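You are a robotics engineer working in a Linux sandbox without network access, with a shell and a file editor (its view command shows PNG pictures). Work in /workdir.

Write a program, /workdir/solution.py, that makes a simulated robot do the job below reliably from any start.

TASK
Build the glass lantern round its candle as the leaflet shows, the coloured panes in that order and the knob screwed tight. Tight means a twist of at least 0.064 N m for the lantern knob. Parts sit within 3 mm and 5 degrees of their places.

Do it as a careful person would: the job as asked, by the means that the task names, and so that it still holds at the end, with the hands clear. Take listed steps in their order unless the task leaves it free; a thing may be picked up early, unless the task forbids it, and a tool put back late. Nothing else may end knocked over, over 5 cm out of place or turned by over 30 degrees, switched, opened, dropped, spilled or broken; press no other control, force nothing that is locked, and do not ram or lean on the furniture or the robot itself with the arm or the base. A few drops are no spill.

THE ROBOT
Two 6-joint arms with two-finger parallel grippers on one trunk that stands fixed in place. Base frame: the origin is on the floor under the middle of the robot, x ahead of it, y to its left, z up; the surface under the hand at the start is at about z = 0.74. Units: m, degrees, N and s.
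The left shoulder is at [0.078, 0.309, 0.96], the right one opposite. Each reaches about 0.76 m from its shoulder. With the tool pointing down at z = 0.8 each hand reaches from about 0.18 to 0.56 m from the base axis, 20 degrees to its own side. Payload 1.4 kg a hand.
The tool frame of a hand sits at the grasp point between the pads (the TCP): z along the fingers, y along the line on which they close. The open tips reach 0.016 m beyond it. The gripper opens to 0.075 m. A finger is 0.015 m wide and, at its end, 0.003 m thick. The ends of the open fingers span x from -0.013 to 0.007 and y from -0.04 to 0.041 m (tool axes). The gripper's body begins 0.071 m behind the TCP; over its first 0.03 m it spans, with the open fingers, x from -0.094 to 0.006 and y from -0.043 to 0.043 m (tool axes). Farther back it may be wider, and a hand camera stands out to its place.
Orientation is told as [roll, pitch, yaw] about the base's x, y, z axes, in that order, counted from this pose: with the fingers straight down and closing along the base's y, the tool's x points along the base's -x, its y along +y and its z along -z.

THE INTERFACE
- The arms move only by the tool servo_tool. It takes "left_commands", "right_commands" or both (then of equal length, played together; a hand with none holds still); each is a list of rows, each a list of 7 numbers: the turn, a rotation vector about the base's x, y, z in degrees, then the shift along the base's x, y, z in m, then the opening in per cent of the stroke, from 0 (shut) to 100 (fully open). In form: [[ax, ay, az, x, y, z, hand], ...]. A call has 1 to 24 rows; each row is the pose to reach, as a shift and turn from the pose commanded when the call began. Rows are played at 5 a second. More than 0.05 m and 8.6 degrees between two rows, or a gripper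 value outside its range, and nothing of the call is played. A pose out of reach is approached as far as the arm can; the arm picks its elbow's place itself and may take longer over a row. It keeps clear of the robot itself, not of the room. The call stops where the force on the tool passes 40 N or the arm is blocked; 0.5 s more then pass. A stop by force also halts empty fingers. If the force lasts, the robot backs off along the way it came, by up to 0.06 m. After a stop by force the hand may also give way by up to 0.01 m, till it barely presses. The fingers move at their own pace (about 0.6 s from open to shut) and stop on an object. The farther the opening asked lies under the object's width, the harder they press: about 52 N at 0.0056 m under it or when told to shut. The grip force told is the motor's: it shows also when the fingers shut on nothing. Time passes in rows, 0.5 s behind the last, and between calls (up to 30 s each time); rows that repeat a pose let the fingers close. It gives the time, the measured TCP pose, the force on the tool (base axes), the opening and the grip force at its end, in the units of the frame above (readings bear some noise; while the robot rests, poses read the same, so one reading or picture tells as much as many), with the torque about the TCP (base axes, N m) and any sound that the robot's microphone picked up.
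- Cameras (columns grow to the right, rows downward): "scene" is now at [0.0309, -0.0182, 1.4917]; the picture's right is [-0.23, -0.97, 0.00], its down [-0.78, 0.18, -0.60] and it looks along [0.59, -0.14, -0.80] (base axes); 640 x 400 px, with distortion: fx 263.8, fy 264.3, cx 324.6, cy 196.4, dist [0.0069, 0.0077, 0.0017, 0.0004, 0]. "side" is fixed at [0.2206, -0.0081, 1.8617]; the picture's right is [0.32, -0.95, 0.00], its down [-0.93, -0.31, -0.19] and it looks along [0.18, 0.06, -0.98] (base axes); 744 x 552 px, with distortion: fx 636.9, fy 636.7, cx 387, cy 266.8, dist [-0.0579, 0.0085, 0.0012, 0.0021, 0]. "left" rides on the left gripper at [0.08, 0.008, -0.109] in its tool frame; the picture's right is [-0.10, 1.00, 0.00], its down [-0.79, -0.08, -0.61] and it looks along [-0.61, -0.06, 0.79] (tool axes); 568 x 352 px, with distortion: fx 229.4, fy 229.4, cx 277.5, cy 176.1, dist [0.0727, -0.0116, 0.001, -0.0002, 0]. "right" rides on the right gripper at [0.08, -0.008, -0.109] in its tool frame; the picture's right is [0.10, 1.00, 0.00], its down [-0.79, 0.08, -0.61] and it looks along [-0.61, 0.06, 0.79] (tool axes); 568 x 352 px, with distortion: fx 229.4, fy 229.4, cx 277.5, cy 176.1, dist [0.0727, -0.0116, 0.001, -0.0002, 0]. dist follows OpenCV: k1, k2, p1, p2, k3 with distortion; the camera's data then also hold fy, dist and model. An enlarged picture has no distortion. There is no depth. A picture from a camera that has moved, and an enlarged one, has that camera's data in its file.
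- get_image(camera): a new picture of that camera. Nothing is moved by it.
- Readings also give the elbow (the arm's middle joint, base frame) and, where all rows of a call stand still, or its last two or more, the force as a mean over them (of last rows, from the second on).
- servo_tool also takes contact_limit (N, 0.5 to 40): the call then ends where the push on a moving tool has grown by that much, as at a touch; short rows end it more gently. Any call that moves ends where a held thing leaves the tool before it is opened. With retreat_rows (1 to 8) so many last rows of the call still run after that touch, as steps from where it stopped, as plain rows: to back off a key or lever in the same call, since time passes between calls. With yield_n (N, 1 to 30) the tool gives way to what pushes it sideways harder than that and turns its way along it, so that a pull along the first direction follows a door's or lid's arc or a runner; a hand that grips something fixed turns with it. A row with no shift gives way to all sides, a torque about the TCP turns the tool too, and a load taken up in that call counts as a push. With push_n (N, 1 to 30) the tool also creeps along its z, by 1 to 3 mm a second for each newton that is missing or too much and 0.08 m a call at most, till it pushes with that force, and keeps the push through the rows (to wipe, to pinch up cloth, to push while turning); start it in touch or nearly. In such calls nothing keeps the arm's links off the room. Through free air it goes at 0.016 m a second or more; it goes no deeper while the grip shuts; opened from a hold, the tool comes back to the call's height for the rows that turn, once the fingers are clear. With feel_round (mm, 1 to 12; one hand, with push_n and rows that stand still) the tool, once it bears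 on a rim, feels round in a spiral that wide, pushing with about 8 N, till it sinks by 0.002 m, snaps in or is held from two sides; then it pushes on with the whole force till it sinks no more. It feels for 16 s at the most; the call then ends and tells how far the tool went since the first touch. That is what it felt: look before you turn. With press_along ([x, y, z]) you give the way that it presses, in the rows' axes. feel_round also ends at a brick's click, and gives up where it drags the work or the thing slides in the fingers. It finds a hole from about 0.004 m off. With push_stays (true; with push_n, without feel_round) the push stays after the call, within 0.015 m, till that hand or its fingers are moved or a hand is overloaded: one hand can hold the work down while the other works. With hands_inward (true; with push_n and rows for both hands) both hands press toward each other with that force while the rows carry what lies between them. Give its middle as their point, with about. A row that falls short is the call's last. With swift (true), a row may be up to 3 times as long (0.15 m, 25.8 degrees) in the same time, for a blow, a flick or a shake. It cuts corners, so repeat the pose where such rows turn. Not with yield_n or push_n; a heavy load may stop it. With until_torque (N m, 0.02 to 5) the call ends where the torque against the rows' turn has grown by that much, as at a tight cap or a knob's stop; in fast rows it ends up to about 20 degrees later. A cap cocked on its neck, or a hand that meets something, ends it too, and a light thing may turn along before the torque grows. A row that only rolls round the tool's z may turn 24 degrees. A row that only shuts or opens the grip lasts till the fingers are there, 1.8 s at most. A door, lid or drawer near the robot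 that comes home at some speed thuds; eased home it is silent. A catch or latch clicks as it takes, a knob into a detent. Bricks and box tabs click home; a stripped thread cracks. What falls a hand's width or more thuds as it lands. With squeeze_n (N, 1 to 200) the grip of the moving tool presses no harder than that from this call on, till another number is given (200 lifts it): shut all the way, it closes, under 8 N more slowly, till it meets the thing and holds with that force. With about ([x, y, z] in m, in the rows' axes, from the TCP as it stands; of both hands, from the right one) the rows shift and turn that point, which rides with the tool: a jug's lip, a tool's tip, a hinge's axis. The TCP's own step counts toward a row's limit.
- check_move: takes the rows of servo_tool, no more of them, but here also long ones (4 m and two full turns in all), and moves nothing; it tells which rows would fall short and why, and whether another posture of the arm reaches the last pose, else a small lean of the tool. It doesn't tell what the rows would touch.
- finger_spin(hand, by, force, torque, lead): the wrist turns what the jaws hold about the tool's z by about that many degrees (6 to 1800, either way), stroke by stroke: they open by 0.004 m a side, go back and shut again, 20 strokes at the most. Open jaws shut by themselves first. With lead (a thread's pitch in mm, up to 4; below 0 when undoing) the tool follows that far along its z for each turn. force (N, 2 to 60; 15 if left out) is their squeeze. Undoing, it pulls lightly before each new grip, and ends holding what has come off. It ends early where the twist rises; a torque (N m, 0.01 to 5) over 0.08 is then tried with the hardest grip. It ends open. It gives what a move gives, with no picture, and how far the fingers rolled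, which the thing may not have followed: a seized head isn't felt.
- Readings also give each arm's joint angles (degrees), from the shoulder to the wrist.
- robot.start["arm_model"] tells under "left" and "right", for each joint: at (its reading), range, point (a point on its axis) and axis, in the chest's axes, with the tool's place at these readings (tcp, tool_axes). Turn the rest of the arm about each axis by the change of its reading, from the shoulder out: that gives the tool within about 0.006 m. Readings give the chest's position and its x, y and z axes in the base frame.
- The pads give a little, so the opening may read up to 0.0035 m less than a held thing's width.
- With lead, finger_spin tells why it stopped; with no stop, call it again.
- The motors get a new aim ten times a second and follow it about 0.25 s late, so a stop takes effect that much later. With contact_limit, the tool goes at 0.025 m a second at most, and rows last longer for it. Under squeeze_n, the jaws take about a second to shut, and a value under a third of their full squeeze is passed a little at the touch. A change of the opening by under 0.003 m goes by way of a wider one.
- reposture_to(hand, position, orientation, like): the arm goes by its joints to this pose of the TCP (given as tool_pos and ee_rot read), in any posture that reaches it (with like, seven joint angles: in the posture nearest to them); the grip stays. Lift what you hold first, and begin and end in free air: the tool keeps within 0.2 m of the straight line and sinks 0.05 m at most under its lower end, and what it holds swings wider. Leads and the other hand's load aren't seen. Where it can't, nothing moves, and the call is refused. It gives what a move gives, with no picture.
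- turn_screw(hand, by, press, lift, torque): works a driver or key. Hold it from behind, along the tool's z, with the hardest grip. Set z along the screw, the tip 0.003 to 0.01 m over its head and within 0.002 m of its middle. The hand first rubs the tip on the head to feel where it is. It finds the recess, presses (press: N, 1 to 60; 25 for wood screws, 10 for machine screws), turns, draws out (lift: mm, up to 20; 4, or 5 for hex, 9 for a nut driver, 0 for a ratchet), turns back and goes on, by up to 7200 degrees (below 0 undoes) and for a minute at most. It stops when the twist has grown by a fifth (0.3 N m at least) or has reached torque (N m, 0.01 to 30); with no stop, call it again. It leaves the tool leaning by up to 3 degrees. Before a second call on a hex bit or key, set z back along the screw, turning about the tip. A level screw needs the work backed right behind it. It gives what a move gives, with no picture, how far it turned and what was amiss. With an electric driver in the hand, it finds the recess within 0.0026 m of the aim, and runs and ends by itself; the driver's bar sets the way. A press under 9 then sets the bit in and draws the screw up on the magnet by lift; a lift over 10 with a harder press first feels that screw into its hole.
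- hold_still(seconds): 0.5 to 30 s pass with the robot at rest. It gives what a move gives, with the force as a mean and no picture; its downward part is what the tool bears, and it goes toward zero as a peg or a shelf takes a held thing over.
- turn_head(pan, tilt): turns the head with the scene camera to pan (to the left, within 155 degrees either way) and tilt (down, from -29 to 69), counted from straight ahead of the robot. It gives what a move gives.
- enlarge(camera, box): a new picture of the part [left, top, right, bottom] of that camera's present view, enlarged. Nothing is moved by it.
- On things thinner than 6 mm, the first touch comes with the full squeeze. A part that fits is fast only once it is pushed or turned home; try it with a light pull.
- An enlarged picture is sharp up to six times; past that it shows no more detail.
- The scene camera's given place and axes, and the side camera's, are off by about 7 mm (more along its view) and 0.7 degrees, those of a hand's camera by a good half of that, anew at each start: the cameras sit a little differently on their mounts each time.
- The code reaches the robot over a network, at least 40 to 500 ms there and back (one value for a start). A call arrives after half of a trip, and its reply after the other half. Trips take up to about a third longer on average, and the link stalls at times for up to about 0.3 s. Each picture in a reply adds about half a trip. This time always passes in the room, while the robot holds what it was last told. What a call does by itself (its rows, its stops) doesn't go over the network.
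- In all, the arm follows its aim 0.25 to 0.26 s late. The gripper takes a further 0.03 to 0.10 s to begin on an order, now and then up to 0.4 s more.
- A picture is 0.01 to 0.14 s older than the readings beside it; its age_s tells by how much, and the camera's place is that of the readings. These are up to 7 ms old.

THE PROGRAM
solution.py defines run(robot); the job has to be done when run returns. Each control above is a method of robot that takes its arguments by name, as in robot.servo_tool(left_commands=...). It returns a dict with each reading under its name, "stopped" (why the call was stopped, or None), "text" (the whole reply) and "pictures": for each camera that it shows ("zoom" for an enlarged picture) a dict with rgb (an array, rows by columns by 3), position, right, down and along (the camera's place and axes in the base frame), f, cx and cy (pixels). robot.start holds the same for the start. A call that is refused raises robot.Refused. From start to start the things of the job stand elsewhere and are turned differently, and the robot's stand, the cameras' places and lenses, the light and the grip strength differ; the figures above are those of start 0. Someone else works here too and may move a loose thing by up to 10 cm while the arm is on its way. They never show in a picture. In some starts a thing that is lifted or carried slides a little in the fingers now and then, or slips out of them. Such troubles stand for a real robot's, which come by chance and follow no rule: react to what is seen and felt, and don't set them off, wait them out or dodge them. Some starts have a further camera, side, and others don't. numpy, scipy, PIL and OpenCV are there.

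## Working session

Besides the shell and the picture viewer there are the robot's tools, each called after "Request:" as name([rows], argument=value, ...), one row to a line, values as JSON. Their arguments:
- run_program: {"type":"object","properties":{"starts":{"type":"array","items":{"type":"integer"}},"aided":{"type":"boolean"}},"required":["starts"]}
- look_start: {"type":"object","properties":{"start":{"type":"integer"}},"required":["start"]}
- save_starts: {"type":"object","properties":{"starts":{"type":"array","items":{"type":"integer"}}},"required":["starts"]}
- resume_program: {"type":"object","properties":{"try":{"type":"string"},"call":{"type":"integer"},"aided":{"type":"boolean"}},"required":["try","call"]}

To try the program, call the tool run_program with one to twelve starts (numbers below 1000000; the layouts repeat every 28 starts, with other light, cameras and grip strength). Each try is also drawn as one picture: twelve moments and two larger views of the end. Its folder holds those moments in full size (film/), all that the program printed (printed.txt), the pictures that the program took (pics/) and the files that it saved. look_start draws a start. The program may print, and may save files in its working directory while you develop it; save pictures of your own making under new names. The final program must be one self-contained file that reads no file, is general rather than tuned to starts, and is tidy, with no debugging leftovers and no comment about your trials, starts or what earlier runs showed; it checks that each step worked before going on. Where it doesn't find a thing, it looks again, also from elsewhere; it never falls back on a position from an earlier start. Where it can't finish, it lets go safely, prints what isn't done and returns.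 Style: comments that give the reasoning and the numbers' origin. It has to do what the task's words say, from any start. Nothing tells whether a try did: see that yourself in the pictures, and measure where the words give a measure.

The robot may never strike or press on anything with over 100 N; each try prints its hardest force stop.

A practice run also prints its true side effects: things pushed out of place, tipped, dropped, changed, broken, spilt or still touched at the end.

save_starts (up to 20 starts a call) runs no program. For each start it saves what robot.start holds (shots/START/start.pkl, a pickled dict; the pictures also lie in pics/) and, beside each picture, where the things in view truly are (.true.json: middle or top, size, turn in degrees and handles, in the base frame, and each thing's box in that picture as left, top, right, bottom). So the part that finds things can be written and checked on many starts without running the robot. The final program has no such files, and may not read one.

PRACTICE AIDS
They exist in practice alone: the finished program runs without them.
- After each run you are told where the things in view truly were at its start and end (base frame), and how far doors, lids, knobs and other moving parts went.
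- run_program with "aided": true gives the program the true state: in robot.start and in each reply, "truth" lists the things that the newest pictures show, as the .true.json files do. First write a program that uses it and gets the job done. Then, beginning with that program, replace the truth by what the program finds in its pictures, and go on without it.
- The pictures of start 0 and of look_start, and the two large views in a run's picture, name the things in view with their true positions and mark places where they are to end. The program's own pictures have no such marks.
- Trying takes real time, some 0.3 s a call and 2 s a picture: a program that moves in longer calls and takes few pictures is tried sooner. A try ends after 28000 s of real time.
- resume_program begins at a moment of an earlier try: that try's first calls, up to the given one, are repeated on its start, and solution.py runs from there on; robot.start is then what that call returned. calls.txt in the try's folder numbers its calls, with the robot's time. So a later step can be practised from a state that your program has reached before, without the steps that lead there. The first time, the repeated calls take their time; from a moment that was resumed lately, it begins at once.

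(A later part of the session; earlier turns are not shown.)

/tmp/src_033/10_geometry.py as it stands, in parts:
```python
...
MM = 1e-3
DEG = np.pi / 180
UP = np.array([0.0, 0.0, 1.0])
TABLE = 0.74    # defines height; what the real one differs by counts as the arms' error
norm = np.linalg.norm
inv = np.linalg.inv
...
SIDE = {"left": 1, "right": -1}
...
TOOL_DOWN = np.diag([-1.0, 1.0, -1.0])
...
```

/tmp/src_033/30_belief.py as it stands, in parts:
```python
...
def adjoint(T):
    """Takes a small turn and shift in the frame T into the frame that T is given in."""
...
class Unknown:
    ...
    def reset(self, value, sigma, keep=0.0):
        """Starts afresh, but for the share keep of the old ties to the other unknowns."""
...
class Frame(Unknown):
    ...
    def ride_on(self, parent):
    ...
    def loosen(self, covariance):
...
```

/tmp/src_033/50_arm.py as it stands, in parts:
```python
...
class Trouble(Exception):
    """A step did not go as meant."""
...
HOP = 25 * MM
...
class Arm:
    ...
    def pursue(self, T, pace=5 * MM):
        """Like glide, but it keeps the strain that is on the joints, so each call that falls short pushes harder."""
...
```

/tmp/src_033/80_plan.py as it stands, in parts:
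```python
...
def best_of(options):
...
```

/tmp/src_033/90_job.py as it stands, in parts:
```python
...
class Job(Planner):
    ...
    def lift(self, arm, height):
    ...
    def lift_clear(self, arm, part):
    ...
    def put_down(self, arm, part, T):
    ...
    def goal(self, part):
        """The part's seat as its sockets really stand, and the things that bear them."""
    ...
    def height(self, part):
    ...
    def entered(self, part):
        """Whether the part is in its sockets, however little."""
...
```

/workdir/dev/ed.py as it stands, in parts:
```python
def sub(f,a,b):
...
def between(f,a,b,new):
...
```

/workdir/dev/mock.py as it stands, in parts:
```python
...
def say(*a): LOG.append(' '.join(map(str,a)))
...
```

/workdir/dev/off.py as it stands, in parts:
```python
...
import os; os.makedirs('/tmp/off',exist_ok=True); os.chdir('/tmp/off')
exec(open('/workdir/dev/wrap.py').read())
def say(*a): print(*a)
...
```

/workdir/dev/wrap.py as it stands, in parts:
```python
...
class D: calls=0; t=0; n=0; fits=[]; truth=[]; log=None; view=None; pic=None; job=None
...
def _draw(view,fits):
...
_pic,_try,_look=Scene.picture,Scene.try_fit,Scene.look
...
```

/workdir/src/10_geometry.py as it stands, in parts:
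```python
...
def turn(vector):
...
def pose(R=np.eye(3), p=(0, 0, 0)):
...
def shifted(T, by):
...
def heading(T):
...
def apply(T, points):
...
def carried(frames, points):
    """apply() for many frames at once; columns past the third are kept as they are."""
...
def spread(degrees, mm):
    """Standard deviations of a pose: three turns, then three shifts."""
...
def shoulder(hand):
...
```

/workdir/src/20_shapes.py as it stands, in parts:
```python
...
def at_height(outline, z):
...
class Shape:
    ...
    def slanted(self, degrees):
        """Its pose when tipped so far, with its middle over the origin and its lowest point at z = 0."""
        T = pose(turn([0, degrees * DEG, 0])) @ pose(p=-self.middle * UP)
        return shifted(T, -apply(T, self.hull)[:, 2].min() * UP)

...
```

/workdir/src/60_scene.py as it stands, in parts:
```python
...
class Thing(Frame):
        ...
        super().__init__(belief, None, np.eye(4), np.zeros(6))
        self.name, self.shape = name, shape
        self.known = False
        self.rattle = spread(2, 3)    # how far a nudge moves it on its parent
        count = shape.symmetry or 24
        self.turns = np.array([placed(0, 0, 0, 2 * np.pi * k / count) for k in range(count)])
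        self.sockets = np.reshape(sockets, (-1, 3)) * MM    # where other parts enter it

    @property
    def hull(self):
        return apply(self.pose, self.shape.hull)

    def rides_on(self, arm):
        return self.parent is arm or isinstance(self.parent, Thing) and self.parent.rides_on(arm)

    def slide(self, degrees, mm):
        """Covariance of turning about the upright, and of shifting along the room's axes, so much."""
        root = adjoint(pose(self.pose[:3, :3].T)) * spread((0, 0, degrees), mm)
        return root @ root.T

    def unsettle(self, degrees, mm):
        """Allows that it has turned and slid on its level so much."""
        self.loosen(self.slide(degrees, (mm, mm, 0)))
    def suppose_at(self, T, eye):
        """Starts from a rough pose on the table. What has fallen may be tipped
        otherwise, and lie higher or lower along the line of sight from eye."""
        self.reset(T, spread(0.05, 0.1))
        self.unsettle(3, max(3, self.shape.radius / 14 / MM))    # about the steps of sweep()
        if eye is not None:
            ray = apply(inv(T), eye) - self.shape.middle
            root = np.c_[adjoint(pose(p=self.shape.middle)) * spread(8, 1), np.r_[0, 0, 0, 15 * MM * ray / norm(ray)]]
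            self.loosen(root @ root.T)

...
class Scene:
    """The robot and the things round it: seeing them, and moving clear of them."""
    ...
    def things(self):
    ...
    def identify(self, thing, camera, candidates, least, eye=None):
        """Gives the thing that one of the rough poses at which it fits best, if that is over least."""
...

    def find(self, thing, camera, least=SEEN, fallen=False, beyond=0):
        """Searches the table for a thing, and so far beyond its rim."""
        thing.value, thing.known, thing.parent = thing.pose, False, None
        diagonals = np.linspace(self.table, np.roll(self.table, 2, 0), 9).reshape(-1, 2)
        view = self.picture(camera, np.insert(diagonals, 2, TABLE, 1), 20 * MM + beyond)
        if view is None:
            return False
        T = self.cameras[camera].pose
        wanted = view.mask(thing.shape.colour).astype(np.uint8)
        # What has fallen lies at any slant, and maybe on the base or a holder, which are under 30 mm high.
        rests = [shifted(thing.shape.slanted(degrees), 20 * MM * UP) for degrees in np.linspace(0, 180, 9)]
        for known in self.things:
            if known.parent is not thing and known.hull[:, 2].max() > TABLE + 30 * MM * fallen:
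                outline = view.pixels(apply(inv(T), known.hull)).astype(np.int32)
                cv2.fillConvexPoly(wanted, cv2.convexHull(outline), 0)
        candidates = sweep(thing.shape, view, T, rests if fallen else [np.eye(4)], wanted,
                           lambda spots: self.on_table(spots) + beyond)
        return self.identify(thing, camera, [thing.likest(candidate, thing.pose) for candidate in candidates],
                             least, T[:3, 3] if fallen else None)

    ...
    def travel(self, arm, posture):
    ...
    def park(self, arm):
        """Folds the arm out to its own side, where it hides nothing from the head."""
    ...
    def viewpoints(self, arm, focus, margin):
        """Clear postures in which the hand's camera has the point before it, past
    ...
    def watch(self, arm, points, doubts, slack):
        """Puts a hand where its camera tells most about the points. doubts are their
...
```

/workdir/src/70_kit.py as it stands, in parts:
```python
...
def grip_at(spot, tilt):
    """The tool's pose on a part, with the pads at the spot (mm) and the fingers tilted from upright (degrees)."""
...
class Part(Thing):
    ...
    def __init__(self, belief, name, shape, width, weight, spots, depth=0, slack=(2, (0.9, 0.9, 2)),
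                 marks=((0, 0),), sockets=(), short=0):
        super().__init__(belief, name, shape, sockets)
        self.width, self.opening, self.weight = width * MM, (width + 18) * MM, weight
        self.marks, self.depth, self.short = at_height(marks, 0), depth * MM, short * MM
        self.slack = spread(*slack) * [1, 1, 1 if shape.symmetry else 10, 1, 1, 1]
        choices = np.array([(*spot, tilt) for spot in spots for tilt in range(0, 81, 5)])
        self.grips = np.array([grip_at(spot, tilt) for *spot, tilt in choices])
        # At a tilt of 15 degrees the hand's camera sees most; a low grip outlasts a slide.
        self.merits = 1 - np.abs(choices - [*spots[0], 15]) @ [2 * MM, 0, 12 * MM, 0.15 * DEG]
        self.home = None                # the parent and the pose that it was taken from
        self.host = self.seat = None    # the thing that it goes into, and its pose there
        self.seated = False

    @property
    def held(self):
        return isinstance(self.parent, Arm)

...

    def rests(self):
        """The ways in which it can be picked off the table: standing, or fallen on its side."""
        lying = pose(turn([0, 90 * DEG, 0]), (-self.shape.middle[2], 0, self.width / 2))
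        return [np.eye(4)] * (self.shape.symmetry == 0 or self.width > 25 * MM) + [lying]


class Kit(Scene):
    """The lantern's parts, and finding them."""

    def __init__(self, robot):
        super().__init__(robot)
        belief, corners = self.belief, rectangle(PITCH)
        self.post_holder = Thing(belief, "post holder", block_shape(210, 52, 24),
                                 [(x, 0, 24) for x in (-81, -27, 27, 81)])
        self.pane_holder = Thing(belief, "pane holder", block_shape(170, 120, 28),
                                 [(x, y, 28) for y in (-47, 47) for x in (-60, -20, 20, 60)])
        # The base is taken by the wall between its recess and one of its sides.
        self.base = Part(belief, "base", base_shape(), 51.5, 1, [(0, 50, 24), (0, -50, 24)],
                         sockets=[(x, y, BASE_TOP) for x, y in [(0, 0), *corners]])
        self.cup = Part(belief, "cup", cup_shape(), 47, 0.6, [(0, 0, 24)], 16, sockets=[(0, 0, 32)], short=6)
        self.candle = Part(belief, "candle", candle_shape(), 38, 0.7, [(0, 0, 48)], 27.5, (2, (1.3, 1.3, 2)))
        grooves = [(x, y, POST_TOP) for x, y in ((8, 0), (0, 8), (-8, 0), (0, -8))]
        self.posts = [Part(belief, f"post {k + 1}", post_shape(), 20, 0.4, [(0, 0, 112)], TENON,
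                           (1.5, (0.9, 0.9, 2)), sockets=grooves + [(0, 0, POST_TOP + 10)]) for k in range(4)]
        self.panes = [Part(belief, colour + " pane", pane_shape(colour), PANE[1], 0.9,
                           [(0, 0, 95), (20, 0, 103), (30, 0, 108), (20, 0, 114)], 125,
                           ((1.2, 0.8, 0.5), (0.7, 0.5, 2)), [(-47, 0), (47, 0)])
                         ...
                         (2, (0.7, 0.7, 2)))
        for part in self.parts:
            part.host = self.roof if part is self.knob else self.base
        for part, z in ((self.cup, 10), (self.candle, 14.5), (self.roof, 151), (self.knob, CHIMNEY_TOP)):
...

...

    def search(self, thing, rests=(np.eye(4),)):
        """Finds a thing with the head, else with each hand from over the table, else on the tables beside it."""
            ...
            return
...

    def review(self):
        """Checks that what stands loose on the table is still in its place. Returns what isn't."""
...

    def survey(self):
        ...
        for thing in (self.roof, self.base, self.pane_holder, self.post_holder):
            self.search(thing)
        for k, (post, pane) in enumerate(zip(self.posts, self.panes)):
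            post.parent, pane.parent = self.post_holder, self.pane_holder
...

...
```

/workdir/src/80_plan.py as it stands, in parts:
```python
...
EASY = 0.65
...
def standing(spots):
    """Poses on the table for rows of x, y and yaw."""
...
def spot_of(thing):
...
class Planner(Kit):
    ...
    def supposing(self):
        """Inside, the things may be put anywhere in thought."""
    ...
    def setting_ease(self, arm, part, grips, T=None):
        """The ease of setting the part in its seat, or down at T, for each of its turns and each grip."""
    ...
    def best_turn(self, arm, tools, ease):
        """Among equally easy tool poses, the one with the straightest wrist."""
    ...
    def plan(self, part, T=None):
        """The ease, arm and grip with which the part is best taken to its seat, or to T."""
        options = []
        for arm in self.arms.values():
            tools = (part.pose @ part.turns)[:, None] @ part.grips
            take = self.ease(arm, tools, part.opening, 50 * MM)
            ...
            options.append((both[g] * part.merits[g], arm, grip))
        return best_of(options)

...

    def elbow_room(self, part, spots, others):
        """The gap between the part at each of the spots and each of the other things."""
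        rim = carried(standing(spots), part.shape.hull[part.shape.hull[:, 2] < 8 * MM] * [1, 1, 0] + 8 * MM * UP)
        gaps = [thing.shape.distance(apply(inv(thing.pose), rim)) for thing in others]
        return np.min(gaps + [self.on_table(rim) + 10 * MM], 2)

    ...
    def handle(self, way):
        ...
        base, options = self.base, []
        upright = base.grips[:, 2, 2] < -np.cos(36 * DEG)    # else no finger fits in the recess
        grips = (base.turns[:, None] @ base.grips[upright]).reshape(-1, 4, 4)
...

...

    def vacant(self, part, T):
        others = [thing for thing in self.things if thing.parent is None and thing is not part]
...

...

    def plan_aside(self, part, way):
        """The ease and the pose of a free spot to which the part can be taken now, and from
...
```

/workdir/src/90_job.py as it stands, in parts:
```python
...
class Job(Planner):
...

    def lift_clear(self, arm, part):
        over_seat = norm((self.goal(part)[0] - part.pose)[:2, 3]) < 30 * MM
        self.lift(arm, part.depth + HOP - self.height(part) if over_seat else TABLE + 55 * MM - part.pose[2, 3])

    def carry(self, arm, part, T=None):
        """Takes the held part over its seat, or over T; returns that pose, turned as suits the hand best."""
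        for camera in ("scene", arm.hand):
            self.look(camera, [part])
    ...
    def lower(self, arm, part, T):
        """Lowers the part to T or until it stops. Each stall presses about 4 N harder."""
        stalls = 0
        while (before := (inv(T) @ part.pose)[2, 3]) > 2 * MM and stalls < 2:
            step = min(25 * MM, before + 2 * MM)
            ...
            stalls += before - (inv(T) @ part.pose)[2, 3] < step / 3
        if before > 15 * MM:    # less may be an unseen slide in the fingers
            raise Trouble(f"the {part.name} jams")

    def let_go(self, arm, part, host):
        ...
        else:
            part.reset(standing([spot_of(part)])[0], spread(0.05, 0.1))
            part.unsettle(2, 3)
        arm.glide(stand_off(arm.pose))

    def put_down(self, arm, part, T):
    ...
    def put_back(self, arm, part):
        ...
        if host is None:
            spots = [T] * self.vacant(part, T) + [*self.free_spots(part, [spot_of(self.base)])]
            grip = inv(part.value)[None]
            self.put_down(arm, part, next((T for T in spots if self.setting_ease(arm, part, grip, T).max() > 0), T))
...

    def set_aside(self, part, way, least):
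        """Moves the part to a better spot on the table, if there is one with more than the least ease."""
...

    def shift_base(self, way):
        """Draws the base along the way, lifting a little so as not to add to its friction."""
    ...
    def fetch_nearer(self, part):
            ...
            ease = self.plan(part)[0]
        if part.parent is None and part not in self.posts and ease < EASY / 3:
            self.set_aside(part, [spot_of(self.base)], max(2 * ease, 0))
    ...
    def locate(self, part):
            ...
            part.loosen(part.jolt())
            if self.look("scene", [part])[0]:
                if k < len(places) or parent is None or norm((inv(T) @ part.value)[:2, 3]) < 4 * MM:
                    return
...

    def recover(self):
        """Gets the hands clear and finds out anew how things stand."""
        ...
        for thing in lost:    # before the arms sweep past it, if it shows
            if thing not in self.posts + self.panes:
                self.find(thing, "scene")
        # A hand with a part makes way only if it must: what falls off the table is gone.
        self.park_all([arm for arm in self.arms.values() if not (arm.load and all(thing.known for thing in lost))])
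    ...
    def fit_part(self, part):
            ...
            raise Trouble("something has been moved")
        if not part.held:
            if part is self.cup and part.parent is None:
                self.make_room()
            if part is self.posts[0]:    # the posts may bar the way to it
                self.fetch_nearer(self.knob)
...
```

```bash
cd /workdir; cat dev/wrap.py; cat dev/x_drop.py; cat /tmp/x_plan.py; cat dev/mock.sh; cat dev/ed.py; cat /tmp/r2.py; cat dev/fake.py; grep -h "look" runs/032_start130/log.txt | head -10
```

```text
# ================= debugging wrapper (not part of the final program)
import os, sys, pickle, time, types, traceback
cv2.setNumThreads(1)
np.set_printoptions(precision=2, suppress=True, linewidth=200)
class D: calls=0; t=0; n=0; fits=[]; truth=[]; log=None; view=None; pic=None; job=None
def say(*a):
    if D.log is None: os.makedirs('dbg',exist_ok=True); D.log=open('log.txt','w',buffering=1)
    print('%d t%.0f'%(D.calls,D.t),*a,file=D.log)
def tw(T): d=to_twist(T); return '[%.1f %.1f %.1f | %.1f %.1f %.1f]'%(*d[:3]/DEG,*d[3:]/MM)
class Proxy:
    def __init__(s,r): s.r=r; s.start=r.start; s.Refused=r.Refused
    def __getattr__(s,name):
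        f=getattr(s.r,name)
        def g(**k):
            D.calls+=1
            r=f(**k)
            D.t=r.get('time',D.t) or D.t
            if 'zoom' in r.get('pictures',{}): D.pic=r['pictures']['zoom']; D.truth=r.get('truth') or []
            else:
                odd=[l for l in r['text'].split('\n') if not l.startswith(('left_','right_','time','chest','head')) and l.strip()]
                txt=' / '.join(odd)
                if r['stopped'] or txt not in D.__dict__.get('common',()): say('   ROBOT',name,r['stopped'],txt[:300]) if (r['stopped'] or any(w in txt.lower() for w in ('sound','heard','click','thud','crack','reach','short','micro'))) else None
            return r
        return g
def _draw(view,fits):
    im=view.rgb.copy()
    for f in fits:
        for p,g in zip(f.pixels,f.good): cv2.circle(im,tuple(np.rint(p*16).astype(int)),9,(0,255,0) if g else (255,0,255),-1,cv2.LINE_AA,4)
    return im
_pic,_try,_look=Scene.picture,Scene.try_fit,Scene.look
def picture_(s,camera,*a,**k):
    v=_pic(s,camera,*a,**k); D.view=v; D.fits=[]
    if v: cv2.imwrite('dbg/%04d.jpg'%D.calls,v.rgb[...,::-1],[1,92])
    return v
def try_(s,camera,view,thing,*a):
    E=inv(s.cameras[camera].pose)@thing.pose
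    r=_try(s,camera,view,thing,*a)
    q=D.fits[-1][1] if a else 0
    if a and not (r and r.quality>max(.7,q.quality+min(.08,.35*(1-q.quality))+4/len(q.good))): return r
    D.fits.append((thing,r,E,'JUMP-' if a else '')); return r
def look_(s,camera,things,*a,**k):
    v=_look(s,camera,things,*a,**k)
    if D.view:
        cv2.imwrite('dbg/%04d.jpg'%D.calls,_draw(D.view,{t:f for t,f,*_ in D.fits if f}.values())[...,::-1],[1,88])
        say('  look',camera,*['%s:%s'%(j+t.name.replace(' ','_'),f and '%.2f/%d%s'%(f.quality,len(f.good),tw(inv(E)@f.pose))) for t,f,E,j in D.fits])
    return v
Scene.picture,Scene.try_fit,Scene.look=picture_,try_,look_
_follow=Arm.follow
def follow_(s,path,*a,**k):
    try: return _follow(s,path,*a,**k)
    finally:
        W=s.frames(np.array(path)[-1])[-1]
        say('  move',s.hand[0],(s.pose[:3,3]/MM).round().astype(int),'err',((s.pose[:3,3]-W[:3,3])/MM).round(1),'dq',(s.joints-np.array(path)[-1])/DEG,'w%.1f'%(s.width/MM),'F',getattr(s,'reply',{}).get(s.hand+'_ft_force'),'Tz',getattr(s,'reply',{}).get(s.hand+'_ft_torque',[0]*3)[2])
Arm.follow=follow_
_land=Arm.land
def land_(s,goal,point,*a):
    n=s.landings.copy(); _land(s,goal,point,*a); say('  land',''.join(str(j+1) if s.landings[j]>n[j] else '.' for j in range(6)),tw(inv(goal)@s.pose@point),'trim',(s.trim/DEG).round(1))
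Arm.land=land_
_pursue=Arm.pursue
def pursue_(s,T,*a):
    _pursue(s,T,*a); say('  pursue',s.hand[0],(s.pose[:3,3]/MM).round().astype(int),'err',((s.pose[:3,3]-T[:3,3])/MM).round(1),(turn_vector(s.pose[:3,:3]@T[:3,:3].T)/DEG).round(1),'F',s.reply[s.hand+'_ft_force'],s.reply[s.hand+'_ft_torque'])
Arm.pursue=pursue_
class _P(pickle.Pickler):
    def persistent_id(s,o):
        if isinstance(o,Proxy): return 'robot'
        if isinstance(o,(type,types.FunctionType)) and globals().get(getattr(o,'__name__',''))is o and o.__module__==Arm.__module__: return o.__name__
def checkpoint(job,what=''):
    with open('dbg/ck%04d.pkl'%D.calls,'wb') as f: _P(f,2).dump(job)
    say('CHECKPOINT',what)
def restore(path,robot):
    class U(pickle.Unpickler):
        def persistent_load(s,k): return robot if k=='robot' else globals()[k]
    D.calls=int(path[-8:-4]); old=U(open(path,'rb')).load()
    new=Job(types.SimpleNamespace(start=pickle.load(open('/workdir/shots/0/start.pkl','rb'))))
    pairs=list(zip(old.belief.unknowns,new.belief.unknowns))+[(old.arms[h],new.arms[h]) for h in SIDE]
    for o,n in pairs:
        for k,v in n.__dict__.items():
            if k not in o.__dict__ or (isinstance(o,Thing) and k not in('belief','slot','value','parent','known','seat','seated','name','home','host')): setattr(o,k,v)
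    old.arms['left'].other,old.arms['right'].other=old.arms['right'],old.arms['left']
    for k,v in new.__dict__.items():
        if k not in old.__dict__: setattr(old,k,v)
    return old
def traced(cls,name,ck=False):
    f=getattr(cls,name)
    def g(s,*a,**k):
        what=' '.join([name]+[getattr(x,'name',None) or x.hand for x in a if isinstance(x,(Thing,Arm))])
        checkpoint(s,what) if ck else say('>',what)
        try: return f(s,*a,**k)
        except Trouble as e:
            if not getattr(e,'told',0): e.told=1; say('TROUBLE in',what,':',e)
            raise
    setattr(cls,name,g)
RESUME=None
def main(robot): _run(robot)
_run=globals().get('run')
def run(robot):
    say('start'); t=time.process_time()
    try: main(Proxy(robot))
    except Exception: say(traceback.format_exc()); print('CRASH',traceback.format_exc()[-300:])
    say('END cpu %.0f'%(time.process_time()-t))
_take,_sight,_height=Job.take,Job.sight,Job.height
def take_(s,part,ease,arm,grip):
    say('> take',arm.hand,part.name,'ease %.2f tilt %.0f'%(ease,np.arccos(-grip[2,2])/DEG),'pad',apply(grip,PAD)/MM,'q',(arm.posture(part.pose@grip)/DEG).round()); return _take(s,part,ease,arm,grip)
def sight_(s,part,*a,**k):
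    r=_sight(s,part,*a,**k); g,gs=s.goal(part); say('  off',tw(inv(g)@part.pose),'tgt',tw(inv(part.likest(part.target,part.pose))@part.pose),'sd',np.sqrt(np.diag(part.doubt(gs[0])))/spread(1,1)); return r
def height_(s,part):
    r=_height(s,part); m='  at '+tw(inv(s.goal(part)[0])@part.pose)+(' F%s'%part.parent.reply[part.parent.hand+'_ft_force'] if isinstance(part.parent,Arm) else '')
    if m!=D.__dict__.get('last'): say(m); D.last=m
    return r
Job.take,Job.sight,Job.height=take_,sight_,height_
for n in ('fit_part','enter','screw','make_room','recover'): traced(Job,n,True)
for n in ('lower','let_go','locate','shift_base','set_aside','put_back','put_down','search','survey'): traced(Job,n)
_dip=Arm.dip
def dip_(s,d,*a):
    if d>0: say('  peck')
    _dip(s,d,*a)
Arm.dip=dip_
_build=Job.build
def build_(s):
    _build(s)
    if not s.robot.start.get('truth'): return
    s.picture('scene',np.concatenate([p.hull for p in s.parts+[s.base]]))
    tr=D.truth if isinstance(D.truth,list) else D.truth.get('things')
    pickle.dump(tr,open('endtruth.pkl','wb'))
Job.build=build_
_step=Arm.get_in_step
def step_(s):
    m=s.motors.copy(); _step(s); say('  in_step',s.hand,s.in_step,'moved',(s.motors-m)/DEG,'strain',(s.command-s.motors)/DEG)
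Arm.get_in_step=step_
# practice only: lets go of chosen parts in mid-carry, to exercise the recovery
START=int(os.getcwd().split('start')[-1])
DROPS=PLAN.get(START,{})
_carry=Job.carry
class Dropper:
    def __init__(s,r,arm,k): s.r,s.arm,s.k,s.Refused=r,arm,k,r.Refused
    def servo_tool(s,**k):
        s.arm.robot=s.r; key=s.arm.hand+'_commands'; rows=k[key]; n=min(s.k,len(rows)-3)
        w=min(100,100*(s.arm.width+.012)/STROKE)
        rows=rows[:n]+[r[:6]+[w] for r in rows[n:n+2]]+[rows[n+1][:6]+[x] for x in (w,w,w,0,0,0,0)]
        r=dict(s.r.servo_tool(**{key:rows})); r['stopped']='TEST DROP'; return r
def carry_(s,arm,part,T=None):
    key='post' if part in s.posts else 'pane' if part in s.panes else part.name
    if DROPS.get(key) and T is None: arm.robot=Dropper(arm.robot,arm,DROPS[key].pop(0))
    return _carry(s,arm,part,T)
Job.carry=carry_
_fp=Job.fit_part
def fp_(s,part):
    _fp(s,part)
    if not any(DROPS.values()): raise SystemError('test done at '+part.name)
Job.fit_part=fp_
PLAN={0:{'post':[5]},2:{'post':[8]},4:{'post':[11]},6:{'cup':[6,9,12]},8:{'cup':[11,8]},10:{'candle':[7,10,13]},12:{'candle':[12,9]},14:{'post':[3,6]}}
cd /workdir; export OMP_NUM_THREADS=1; python3 dev/mock.py ${1:-0 26} > /tmp/m1.txt 2>&1 & FAIL=0.06 python3 dev/mock.py ${2:-12 23} > /tmp/m2.txt 2>&1; wait; tail -qn 25 /tmp/m1.txt /tmp/m2.txt
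def sub(f,a,b):
    import glob
    f=glob.glob(f'/workdir/src/{f}*')[0] if '/' not in f else f
    s=open(f).read(); assert s.count(a)==1,(f,a,s.count(a)); open(f,'w').write(s.replace(a,b))
def between(f,a,b,new):
    import glob
    f=glob.glob(f'/workdir/src/{f}*')[0] if '/' not in f else f
    s=open(f).read(); assert s.count(a)==1,(f,a,s.count(a)); i=s.index(a); j=s.index(b,i+len(a)) if b else len(s); open(f,'w').write(s[:i]+new+s[j:])
exec(open('/workdir/dev/off.py').read()); exec(open('/workdir/dev/fake.py').read())
TR={0:(463,-60,776),2:(412,224,766),4:(525,181,750),14:(346,147,767),6:(395,52,782),8:(400,-123,777),10:(387,-66,759),12:(443,174,807)}
ims=[]
for s in TR:
    run=f'033_start{s}'; L=open(f'/workdir/runs/{run}/log.txt').read().split('\n')
    i=max(k for k,l in enumerate(L) if 'TEST DROP' in l and 'TROUBLE' in l)
    j=next(k for k in range(i,len(L)) if '> locate' in L[k]); e=next((k for k in range(j,len(L)) if ' move ' in L[k]),len(L)-2)
    a,b=int(L[j].split()[0]),min(int(L[e].split()[0]),int(L[j].split()[0])+30)
    J=ck(run); J.robot=Fake(J,run,a,b); part=J.undone[0]; t=time.time(); Q=[]
    def tf(c,v,th,*a):
        r=_try(J,c,v,th,*a); Q.append((r,v)); return r
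    J.try_fit=tf
    up=J.find(part,'scene',J.SURE); q0=[r and round(float(r.quality),2) for r,v in Q]; Q.clear()
    ok=J.find(part,'scene',fallen=True)
    print(s,part.name,up,q0,ok,'%.0fs'%(time.time()-t),[r and (round(float(r.quality),2),len(r.good)) for r,v in Q],apply(part.pose,part.shape.middle)/MM-TR[s],part.pose[:3,2])
    r,v=max([q for q in Q if q[0]],key=lambda q:q[0].quality-17/len(q[0].good)); ims.append(_draw(v,[r]))
mont(ims,'/workdir/view/m.jpg',4,420)
# offline head camera: warps the stored zooms taken between two calls
class Fake:
    Refused=Refused
    def __init__(s,J,run,a,b):
        s.p=J.lenses['scene']; ns=[int(l.split()[0]) for l in open(f'/workdir/runs/{run}/calls.txt') if 'enlarge' in l]
        s.Z=[z for z in (pic(run,n) for n in ns if a<=n<=b) if z['position'][2]>1.4]
    def enlarge(s,camera,box):
        p=s.p;k=640/(box[2]-box[0]); D.calls+=1
        f=p['f']*k;cx,cy=(p['cx']-box[0])*k,(p['cy']-box[1])*k; out=np.zeros((400,640,3),np.uint8)
        for z in sorted(s.Z,key=lambda z:z['f']):
            a=f/z['f']; cv2.warpAffine(np.ascontiguousarray(z['rgb']),np.array([[a,0,cx-a*z['cx']],[0,a,cy-a*z['cy']]]),(640,400),out,flags=cv2.INTER_CUBIC,borderMode=cv2.BORDER_TRANSPARENT)
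        return {'pictures':{'zoom':{**p,'f':f,'cx':cx,'cy':cy,'rgb':out}}}
8 t11   look scene roof:0.93/472[-0.0 -0.2 2.6 | 1.6 -2.9 -7.9]
10 t11   look scene base:0.99/255[-0.1 -0.0 1.2 | 1.2 -2.1 -1.0]
12 t11   look scene pane_holder:0.89/168[-0.0 0.0 1.1 | 3.7 1.3 -0.5]
14 t11   look scene post_holder:0.76/157[-0.0 -0.0 1.9 | 1.9 2.0 -0.1]
16 t11   look scene candle:1.00/98[0.0 -0.0 -0.0 | -1.7 -1.2 -0.0]
18 t11   look scene cup:0.99/130[0.0 -0.0 0.0 | 1.2 -1.4 -0.1]
20 t11   look scene knob:0.83/144[-0.0 -0.0 0.0 | 1.0 -0.1 -0.1]
21 t11   look scene blue_pane:0.81/70[0.8 0.0 0.0 | -0.8 0.5 -0.1] JUMP-blue_pane:1.00/70[1.6 0.2 0.1 | -0.8 2.2 -0.4] green_pane:0.99/71[1.7 0.0 0.2 | -0.4 0.3 -0.1] yellow_pane:0.97/70[-1.8 -0.1 0.2 | 0.4 -0.4 0.1] red_pane:0.79/71[-0.8 -0.0 0.0 | 0.4 -0.3 0.1] JUMP-red_pane:0.97/71[-1.6 -0.4 0.2 | 1.0 -1.9 0.4]
24 t20   look left base:1.00/220[-2.5 0.7 -1.6 | -14.0 -20.4 -7.4]
26 t25   look left base:1.00/246[-0.0 1.0 0.7 | -3.5 7.9 -1.1]
```

```bash
cd /workdir; cat > /tmp/q.py <<'E'
import re,glob,numpy as np,collections
Q=collections.defaultdict(list)
for f in glob.glob('runs/02[89]_*/log.txt')+glob.glob('runs/032_*/log.txt'):
    for l in open(f):
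        if 'look scene base' in l and 'pane_holder' in l:
            d={}
            for n,q,k in re.findall(r'(?:JUMP-)?(\w+):(\d\.\d\d)/(\d+)',l): d[n]=(float(q),int(k))
            for n,v in d.items(): Q[n].append(v)
for n,v in Q.items():
    v=np.array(v); print(n,len(v),np.percentile(v[:,0],[0,1,5,25,50]),np.percentile(v[:,1],[0,5,50]))
E
python3 /tmp/q.py; for s in 6 8 10 12; do echo == $s; grep -A4 "> locate" runs/033_start$s/log.txt | grep look | head -5 | cut -c1-200; done; for s in 129 139; do grep -E "TROUBLE|ROBOT" runs/032_start$s/log.txt | cut -c1-250|head -8; done
```

```text
base 397 [0.17 0.96 0.97 0.99 1.  ] [17. 45. 80.]
pane_holder 316 [0.86 0.88 0.91 0.97 0.99] [15. 19. 55.]
post_holder 391 [0.69  0.887 0.935 0.97  0.99 ] [15. 31. 77.]
cup 29 [0.9    0.9056 0.928  0.96   0.98  ] [110. 122. 124.]
candle 57 [0.88 0.88 0.89 0.92 0.94] [17.  65.8 83. ]
roof 304 [0.     0.6533 0.91   0.94   0.96  ] [ 16.  60. 307.]
knob 351 [0.    0.175 0.445 0.52  0.58 ] [ 24.   96.5 137. ]
== 6
101 t144   look scene cup:0.98/130[0.1 0.1 -0.0 | -0.1 -0.0 -0.1]
102 t144   look scene base:0.99/158[-0.0 -0.0 0.0 | 0.0 0.0 -0.1] pane_holder:0.98/52[0.0 -0.0 -0.0 | 0.0 -0.0 -0.0] post_holder:0.98/51[0.0 -0.0 0.0 | 0.0 0.0 0.0] cup:0.98/124[-0.0 -0.0 0.0 | 0.1 -0
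124 t182   look scene cup:0.98/130[0.0 -0.0 0.0 | 0.0 -0.0 -0.1]
125 t182   look scene base:0.99/158[0.0 0.0 0.0 | 0.0 0.0 -0.0] pane_holder:0.98/52[0.0 -0.0 -0.0 | 0.0 -0.0 -0.0] post_holder:0.98/51[0.0 -0.0 0.0 | 0.0 0.0 0.0] cup:0.95/124[0.0 -0.0 0.0 | -0.0 -0.1
154 t224   look scene cup:0.00/130[0.0 0.0 0.0 | 0.0 0.0 0.0]
== 8
129 t247   look scene cup:0.00/130[0.0 -0.0 -0.0 | 0.0 0.0 -0.0]
130 t247   look scene cup:0.52/100[-1.5 0.3 0.0 | -0.2 5.7 -0.4]
205 t338   look scene candle:0.96/103[-0.1 -0.1 -0.0 | -0.1 -0.4 0.0]
206 t338   look scene base:0.89/178[0.0 0.0 0.0 | 0.0 0.0 -0.1] pane_holder:0.97/65[0.0 0.0 -0.0 | -0.0 0.0 -0.0] post_holder:1.00/73[-0.0 0.0 0.0 | -0.0 -0.0 0.0] cup:0.75/134[-0.0 -0.0 0.0 | -0.1 0.
209 t338   look scene cup:0.68/148[-0.0 0.0 -0.0 | -0.6 0.3 0.2]
== 10
136 t218   look scene candle:0.07/99[-0.0 -0.0 0.0 | -1.0 1.5 -0.0]
137 t218   look scene candle:0.25/64[1.7 0.0 0.0 | -1.0 -2.9 -1.7]
139 t218   look scene candle:0.36/83[-0.0 0.0 -0.0 | -2.3 3.5 0.0]
146 t218   look scene candle:0.94/124[0.1 -0.0 -0.0 | -2.2 2.0 -0.3]
147 t218   look scene base:0.99/140[0.0 0.0 0.0 | -0.0 0.0 -0.0] pane_holder:0.98/56[0.0 -0.0 -0.0 | 0.0 -0.0 0.0] post_holder:0.99/71[0.0 -0.0 -0.0 | -0.0 0.0 0.0] candle:0.64/98[0.1 0.1 -0.0 | -1.0 
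== 12
136 t206   look scene candle:0.00/95[0.0 0.0 -0.0 | 0.0 0.0 0.0]
137 t206   look scene candle:0.27/63[-2.3 -2.7 -0.0 | -4.8 2.7 -2.8]
139 t206   look scene candle:0.07/74[0.0 -0.0 0.0 | 0.5 0.1 0.0]
203 t254   look scene candle:0.32/28[0.1 0.2 -0.0 | -0.8 -3.9 -4.3]
204 t254   look scene candle:0.00/95[-0.0 0.0 -0.0 | 0.0 -0.0 0.0]
573 t919    ROBOT servo_tool stopped in row 12 (left hand): the held thing left the tool; the commanded pose is now the measured one left joints allow a turn about the tool's z of: [160.0, -80.0] / heard: thud / stopped in row 12 (left hand): the hel
573 t919 TROUBLE in enter left knob : the left arm stopped in row 12 (left hand): the held thing left the tool; the commanded pose is now the measured one
610 t979 TROUBLE in enter left knob : the roof has come off its pins
613 t988    ROBOT servo_tool stopped in row 24 (left hand): the held thing left the tool; the commanded pose is now the measured one left joints allow a turn about the tool's z of: [130.0, -120.0] / heard: thud / stopped in row 24 (left hand): the he
619 t1008 TROUBLE in put_down left knob : the knob has left the fingers
672 t1064 TROUBLE in search knob : the knob is not to be seen
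727 t1119 TROUBLE in search knob : the knob is not to be seen
780 t1170 TROUBLE in search knob : the knob is not to be seen
117 t198    ROBOT servo_tool stopped in row 9 (right hand): the held thing left the tool; the commanded pose is now the measured one right joints allow a turn about the tool's z of: [110.0, -130.0] / stopped in row 9 (right hand): the held thing left
117 t198 TROUBLE in enter right candle : the right arm stopped in row 9 (right hand): the held thing left the tool; the commanded pose is now the measured one
533 t899 TROUBLE in fit_part knob : the knob is not where it was
```

```bash
cd /workdir; cat > /tmp/e.py <<'E'
exec(open('/workdir/dev/ed.py').read())
sub('20','T = pose(turn([0, degrees * DEG, 0])) @ pose(p=-self.middle * UP)','T = pose(turn([degrees * DEG, 0, 0])) @ pose(p=-self.middle * UP)')
sub('60','''            root = np.c_[adjoint(pose(p=self.shape.middle)) * spread(8, 1), np.r_[0, 0, 0, 15 * MM * ray / norm(ray)]]
''','''            root = np.c_[adjoint(pose(p=self.shape.middle)) * spread(8, (1, 1, 4)),
                         np.r_[0, 0, 0, 15 * MM * ray / norm(ray)]]
''')
between('70','        choices = np.array([(*spot, tilt) for spot in spots','        self.home = None','''        choices = np.array([(*spot, tilt) for spot in spots for tilt in range(0, 81, 5)])
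        # Once fallen it is gripped from any side, with the fingertips 5 mm short of what it lies on.
        shallow = pose(p=min(width / 2 - 15, 0) * MM * UP)
        rescues = [grip_at(spot, tilt) @ shallow
                   for spot in (spots[0], shape.middle / MM) for tilt in range(-135, 136, 10)]
        self.grips = np.array([grip_at(spot, tilt) for *spot, tilt in choices] + rescues)
        self.rescue = np.arange(len(self.grips)) >= len(choices)
        # At a tilt of 15 degrees the hand's camera sees most; a low grip outlasts a slide.
        self.merits = np.ones(len(self.grips))
        self.merits[~self.rescue] -= np.abs(choices - [*spots[0], 15]) @ [2 * MM, 0, 12 * MM, 0.15 * DEG]
''')
between('70','    def rests(self):','class Kit','''    @property
    def fallen(self):
        """Loose, and not upright on the table."""
        return self.parent is None and (self.value[2, 2] < np.cos(10 * DEG) or self.value[2, 3] > TABLE + 10 * MM)


''')
between('70','    def search(self, thing','    def review','''    def inspect(self, part, eye):
        """Checks a fallen part that was seen from eye. A near look from another
        side tells how far off it is, and which way round it lies."""
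        points = part.hull[::len(part.hull) // 12]
        ways_round = [part.pose, part.pose @ pose(TOOL_DOWN, 2 * part.shape.middle * UP)]
        ray = (points[0] - eye) / norm(points[0] - eye)
        doubts = np.array([np.outer(ray, ray) * MM ** 2 + np.eye(3) * (0.1 * MM) ** 2] * len(points))
        for arm in sorted(self.arms.values(), key=lambda arm: norm(points[0] - shoulder(arm.hand))):
            if not arm.load and self.watch(arm, points, doubts, np.eye(3)):
                self.identify(part, arm.hand, ways_round, self.SEEN, eye)
                self.park(arm)
                break
        return part.known

    def search(self, thing, fallen=False):
        """Finds a thing, which may have fallen: with the head, else with each hand
        from over the table, else on the tables beside it."""
        def found(camera, beyond=0):
            return (self.find(thing, camera, self.SURE if fallen else self.SEEN, beyond)
                    or fallen and self.find(thing, camera, self.SEEN, beyond, fallen)
                    and self.inspect(thing, self.cameras[camera].pose[:3, 3]))

        if found("scene"):
            return
        for arm, x in product(self.arms.values(), (0.5, 0.35)):
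            focus = np.array([x, self.table[:, 1].mean() + 0.15 * SIDE[arm.hand], TABLE + 0.1])
            postures, eyes = self.viewpoints(arm, focus, 60 * MM)
            if len(postures) and not arm.load:
                self.travel(arm, postures[eyes[:, 2].argmax()])
                found(arm.hand)
                self.park(arm)
                if thing.known:
                    return
        if not found("scene", beyond=0.2):
            raise Trouble(f"the {thing.name} is not to be seen")

''')
sub('60','def find(self, thing, camera, least=SEEN, fallen=False, beyond=0):','def find(self, thing, camera, least, beyond=0, fallen=False):')
between('80','        options = []\n        for arm in self.arms.values():\n            tools = (part.pose','        return best_of(options)','''        usable, options = part.rescue == part.fallen, []
        grips, merits = part.grips[usable], part.merits[usable]
        for arm in self.arms.values():
            tools = (part.pose @ part.turns)[:, None] @ grips
            take = self.ease(arm, tools, part.opening, 50 * MM)
            both = take.max(0)
            can = both > 0
            both[can] = np.minimum(both[can], self.setting_ease(arm, part, grips[can], T).max(0))
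            g = np.argmax(both * merits)
            grip = part.turns[self.best_turn(arm, tools[:, g], take[:, g])] @ grips[g]
            options.append((both[g] * merits[g], arm, grip))
''')
between('80','    def elbow_room','        gaps = [thing','''    def elbow_room(self, part, spots, others, slant=0):
        """The gap between the part at each of the spots and each of the other things."""
        footprint = np.unique(apply(part.shape.slanted(slant), part.shape.hull)[:, :2].round(3), axis=0)
        rim = carried(standing(spots), at_height(footprint / MM, 8))
''')
sub('80','upright = base.grips[:, 2, 2] < -np.cos(36 * DEG)    # else','upright = ~base.rescue & (base.grips[:, 2, 2] < -np.cos(36 * DEG))    # else')
between('80','    def vacant','    def plan_aside','''    def neighbours(self, part):
        return [thing for thing in self.things if thing.parent is None and thing is not part]

    def vacant(self, part, T):
        """Whether the part can stand on the table at T."""
        gap = self.elbow_room(part, [[*T[:2, 3], heading(T)]], self.neighbours(part)).min()
        return bool(T[2, 2] > np.cos(10 * DEG) and gap > 3 * MM)

    def free_spots(self, part, way=(), slant=0):
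        """Poses on the table, off the base's way, where the part has room at that slant; near and roomy ones first."""
        here = spot_of(part)
        yaws = np.arange(0, 360, 30) * DEG if slant else here[2:]
        spots = np.array([*product(np.arange(0.25, 0.62, 0.02), np.arange(-0.46, 0.46, 0.02), yaws)])
        gaps = self.elbow_room(part, spots, self.neighbours(part), slant).min(0)
        with self.supposing():
            for spot in way:
                self.base.value = standing([spot])[0]
                gaps = np.minimum(gaps, self.elbow_room(part, spots, [self.base], slant)[0])
        order = np.argsort(norm((spots - here)[:, :2], axis=1) - 8 * np.minimum(gaps, 45 * MM))
        return standing(spots[order[gaps[order] > 18 * MM]]) @ part.shape.slanted(slant)

''')
open('/workdir/src/80_plan.py','a').write('''
    def plan_righting(self, part):
        """The ease and the next pose on the table for a fallen part: upright if a hand turns it so far, else
        lying so that a hand then can. Posts and panes don't stand there, and go to their seats (None)."""
        def onward():
            ends = [None] if part in self.slender else self.free_spots(part)[:60:12]
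            return best_of([(0, None)] + [(self.plan(part, T)[0], T) for T in ends])

        best = onward()
        for T in self.random.permutation(self.free_spots(part, slant=90)[:800])[:60]:
            if best[0] > EASY / 2:
                break
            now = 0.9 * self.plan(part, T)[0]    # a further move has to gain a tenth
            if now > best[0]:
                with self.supposing():
                    part.value = T
                    best = best_of([best, (min(now, 0.9 * onward()[0]), T)])
        return best
''')
sub('70','''        for part in self.parts:
            part.host =''','''        self.slender = self.posts + self.panes
        for part in self.parts:
            part.host =''')
between('90','    def lift_clear','    def carry','''    def lift_clear(self, arm, part):
        if norm((self.goal(part)[0] - part.pose)[:2, 3]) < 30 * MM:
            self.lift(arm, part.depth + HOP - self.height(part))
        else:
            self.lift(arm, TABLE + 55 * MM - part.hull[:, 2].min())

''')
between('90','        stalls = 0\n','        if before > 15','''        tool, stalls = T @ inv(part.value), 0
        while (before := (arm.pose - tool)[2, 3]) > 2 * MM and stalls < 2:
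            step = min(25 * MM, before + 2 * MM)
            arm.pursue(shifted(tool, (before - step) * UP))
            stalls += before - (arm.pose - tool)[2, 3] < step / 3
''')
sub('90','''        else:
            part.reset(standing([spot_of(part)])[0], spread(0.05, 0.1))
            part.unsettle(2, 3)
''','''        elif part.value[2, 2] < 0.5:    # on its side it may roll
            part.loosen(np.diag(spread(5, 5) ** 2))
        else:
            part.reset(standing([spot_of(part)])[0], spread(0.05, 0.1))
            part.unsettle(2, 3)
''')
sub('90','''            spots = [T] * self.vacant(part, T) + [*self.free_spots(part, [spot_of(self.base)])]
''','''            spots = [] if part in self.slender else [T] * self.vacant(part, T) + [*self.free_spots(part)]
            spots += [*self.free_spots(part, slant=90)]
''')
between('90','    def set_aside','    def shift_base','''    def move(self, part, T):
        arm = self.take(part, *self.plan(part, T))
        self.lift(arm, 35 * MM)
        self.put_down(arm, part, T)

    def set_aside(self, part, way, least):
        """Moves the part to a better spot on the table, if there is one with more than the least ease."""
        ease, T = self.plan_aside(part, way)
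        if ease > least:
            self.move(part, T)
        return ease > least

    def set_upright(self, part):
        for _ in range(3):    # from upside down it takes two moves
            if not part.fallen or (T := self.plan_righting(part)[1]) is None:
                return
            self.move(part, T)

''')
sub('90','if part.parent is None and part not in self.posts and ease < EASY / 3:','if part.parent is None and not part.fallen and part not in self.slender and ease < EASY / 3:')
between('90','            if self.look("scene", [part])[0]:\n                if k <','    def recover','''            if parent is None:
                if not part.fallen and self.identify(part, "scene", [T], self.SURE):
                    return
            elif self.look("scene", [part])[0] and (k < len(places) or norm((inv(T) @ part.value)[:2, 3]) < 4 * MM):
                return
        self.search(part, fallen=True)
        if self.entered(part):
            part.ride_on(part.host)

''')
sub('90','''            if thing not in self.posts + self.panes:
                self.find(thing, "scene")
''','''            if thing not in self.slender:
                self.find(thing, "scene", self.SURE)
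''')
sub('90','''                self.search(thing)
''','''                self.search(thing, fallen=thing in self.parts)
''')
sub('90','''        if not part.held:
            if part is self.cup''','''        if not part.held:
            for other in self.undone:    # a later part, too, may lie in the way
                self.set_upright(other)
            if part is self.cup''')
sub('/workdir/dev/wrap.py',"'search','survey')","'search','survey','inspect','move','plan_righting')")
E
python3 /tmp/e.py; cat >> dev/wrap.py <<'E'
_ident=Scene.identify
def ident_(s,thing,camera,c,least,eye=None):
    Q=[]; old=Scene.try_fit
    def tf(s_,cam,v,th,*a):
        r=_try(s_,cam,v,th,*a); Q.append(r and '%.2f/%d'%(r.quality,len(r.good)))
        if r: cv2.imwrite('dbg/%04d.jpg'%D.calls,_draw(v,[r])[...,::-1],[1,88])
        return r
    Scene.try_fit=tf
    try: ok=_ident(s,thing,camera,c,least,eye)
    finally: Scene.try_fit=old
    say('  identify',camera,thing.name,least,'fallen'*(eye is not None),Q,ok,*([(apply(thing.pose,thing.shape.middle)/MM).round(),thing.pose[:3,2]] if ok else []),[np.round(np.array(t.get('middle') or t.get('top'))*1000) for t in (D.truth if isinstance(D.truth,list) else D.truth.get('things',[])) if thing.name.split()[0] in t.get('name','')][:4])
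    return ok
Scene.identify=ident_
E
bash dev/build.sh; cat dev/mock.py; cat dev/off.py; python3 -c "
import pickle;t=pickle.load(open('runs/028_start1/endtruth.pkl','rb')) if 0 else None
import glob;f=glob.glob('runs/028_*/endtruth.pkl')[0];print(pickle.load(open(f,'rb'))[:2])"
```

```text
2394 solution.py
# crude dry run: ideal arms, every look succeeds (or fails at random)
exec(open('/workdir/dev/plan28.py').read().split("if __name__")[0])
LOG=[]
def say(*a): LOG.append(' '.join(map(str,a)))
def checkpoint(*a): say('CK',a[1])
class Refused(Exception): pass
class R:
    start={}
    Refused=Refused
    def reposture_to(s,**k): raise Refused
    def servo_tool(s,**k):
        h='left' if 'left_commands' in k else 'right'; rows=np.array(k[h+'_commands']); a=s.J.arms[h]; T0=forward(h,a.command); D.calls+=1
        assert np.isfinite(rows).all() and 0<len(rows)<=24
        Ts=[T0]+[pose(turn(r[:3]*DEG)@T0[:3,:3],T0[:3,3]+r[3:6]) for r in rows]
        for A,B in zip(Ts,Ts[1:]):
            d=to_twist(inv(A)@B); assert norm(d[:3])<8.6*DEG and norm(d[3:])<.05,d
        s.t+=len(rows)*.2+.8
        T=Ts[-1]; q=inverse(h,T)/DEG; S=SIDE[h]; w=rows[-1,6]/100*STROKE; P=apply(T,PAD)
        if w==0: w=(a.load or min([s.J.base]+s.J.parts,key=lambda p:min(norm(apply(p.pose@t@g,PAD)-P) for g in p.grips[::17] for t in p.turns))).width
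        spin=turn_vector(T[:3,:3]@T0[:3,:3].T)[2]; kn=s.J.knob; tq=0
        if kn.parent is s.J.roof and rows[-1,6]==0:
            kn.value=kn.value.copy(); kn.value[2,3]=max(.064,kn.value[2,3]+spin/6.28*.001); tq=.25*(kn.value[2,3]<=.064)
        def rd(h,T,w):
            q=inverse(h,T)/DEG; S=SIDE[h]
            return {h+'_width':w,h+'_tool_pos':T[:3,3],h+'_ee_rot':Rotation.from_matrix(T[:3,:3]@TOOL_DOWN).as_euler('xyz',degrees=True),h+'_joint angles':[-S*q[0],q[1],0,q[2]+90,q[3]+90,S*q[4]+90,S*q[5]],h+'_ft_force':[0,0,0],h+'_ft_torque':[0,0,tq]}
        return {'stopped':None,'text':'',**rd(h,T,w),**rd(a.other.hand,forward(a.other.hand,a.other.motors),a.other.width)}
rng=np.random.default_rng(1); FAIL=float(os.environ.get('FAIL',0))
def look(s,c,things,*a,**k): return [bool(rng.random()>FAIL)]*len(things)
def find(s,t,*a,**k): t.value=t.pose; t.parent=None; t.known=True; return True
Scene.look=look; Scene.find=find; Job.survey=lambda s:None; LAG[:]*=.3; STIFFNESS[:]=1e4
for n in map(int,sys.argv[1:]):
    J=make(n); r=R(); r.J=J; r.t=0; J.robot=r; t0=time.time(); LOG.clear(); D.calls=0
    for a in J.arms.values(): a.robot=r; a.command=a.motors
    for p in J.posts: p.seat=None
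    try: J.build()
    except Exception: print(*LOG[-2:],*[l for l in traceback.format_exc().split('\n') if '/src/' in l][-3:],traceback.format_exc().split('\n')[-2],sep='\n')
    print(n,'calls',D.calls,'t',round(r.t),'cpu',round(time.time()-t0),flush=True); open(f'/tmp/mock{n}.txt','w').write('\n'.join(LOG))
# offline: load a checkpoint
exec(open('/workdir/dev/load.py').read())
import os; os.makedirs('/tmp/off',exist_ok=True); os.chdir('/tmp/off')
exec(open('/workdir/dev/wrap.py').read())
def say(*a): print(*a)
class Refused(Exception): pass
def ck(run,n=None):
    fs=sorted(glob.glob(f'/workdir/runs/{run}/dbg/ck*.pkl')); return restore(fs[-1] if n is None else f'/workdir/runs/{run}/dbg/ck{n:04d}.pkl',None)
def pic(run,call):
    ns=[int(l.split()[0]) for l in open(f'/workdir/runs/{run}/calls.txt') if 'enlarge' in l]
    fs=sorted(glob.glob(f'/workdir/runs/{run}/pics/*_zoom.json'),key=lambda f:int(os.path.basename(f).split('_')[0]))
    f=fs[ns.index(call)-(len(ns)-len(fs))]; p=json.load(open(f)); p['rgb']=cv2.imread(f[:-4]+'png')[...,::-1]; return p
def relook(J,run,call,cam,things):
    p=pic(run,call); J.robot=types.SimpleNamespace(enlarge=lambda **k:{'pictures':{'zoom':p}}); D.calls=call
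    return J.look(cam,things)
[{'name': 'lantern base', 'centre': [0.375, -0.069, 0.753], 'size': [0.15, 0.15, 0.026], 'yaw': -7.0, 'tilt': 0, 'foot_top_z': [0.74, 0.766]}, {'name': 'grooved post', 'centre': [0.328, -0.008, 0.826], 'size': [0.02, 0.02, 0.15], 'yaw': 173.0, 'tilt': 0, 'foot_top_z': [0.751, 0.901]}]
```

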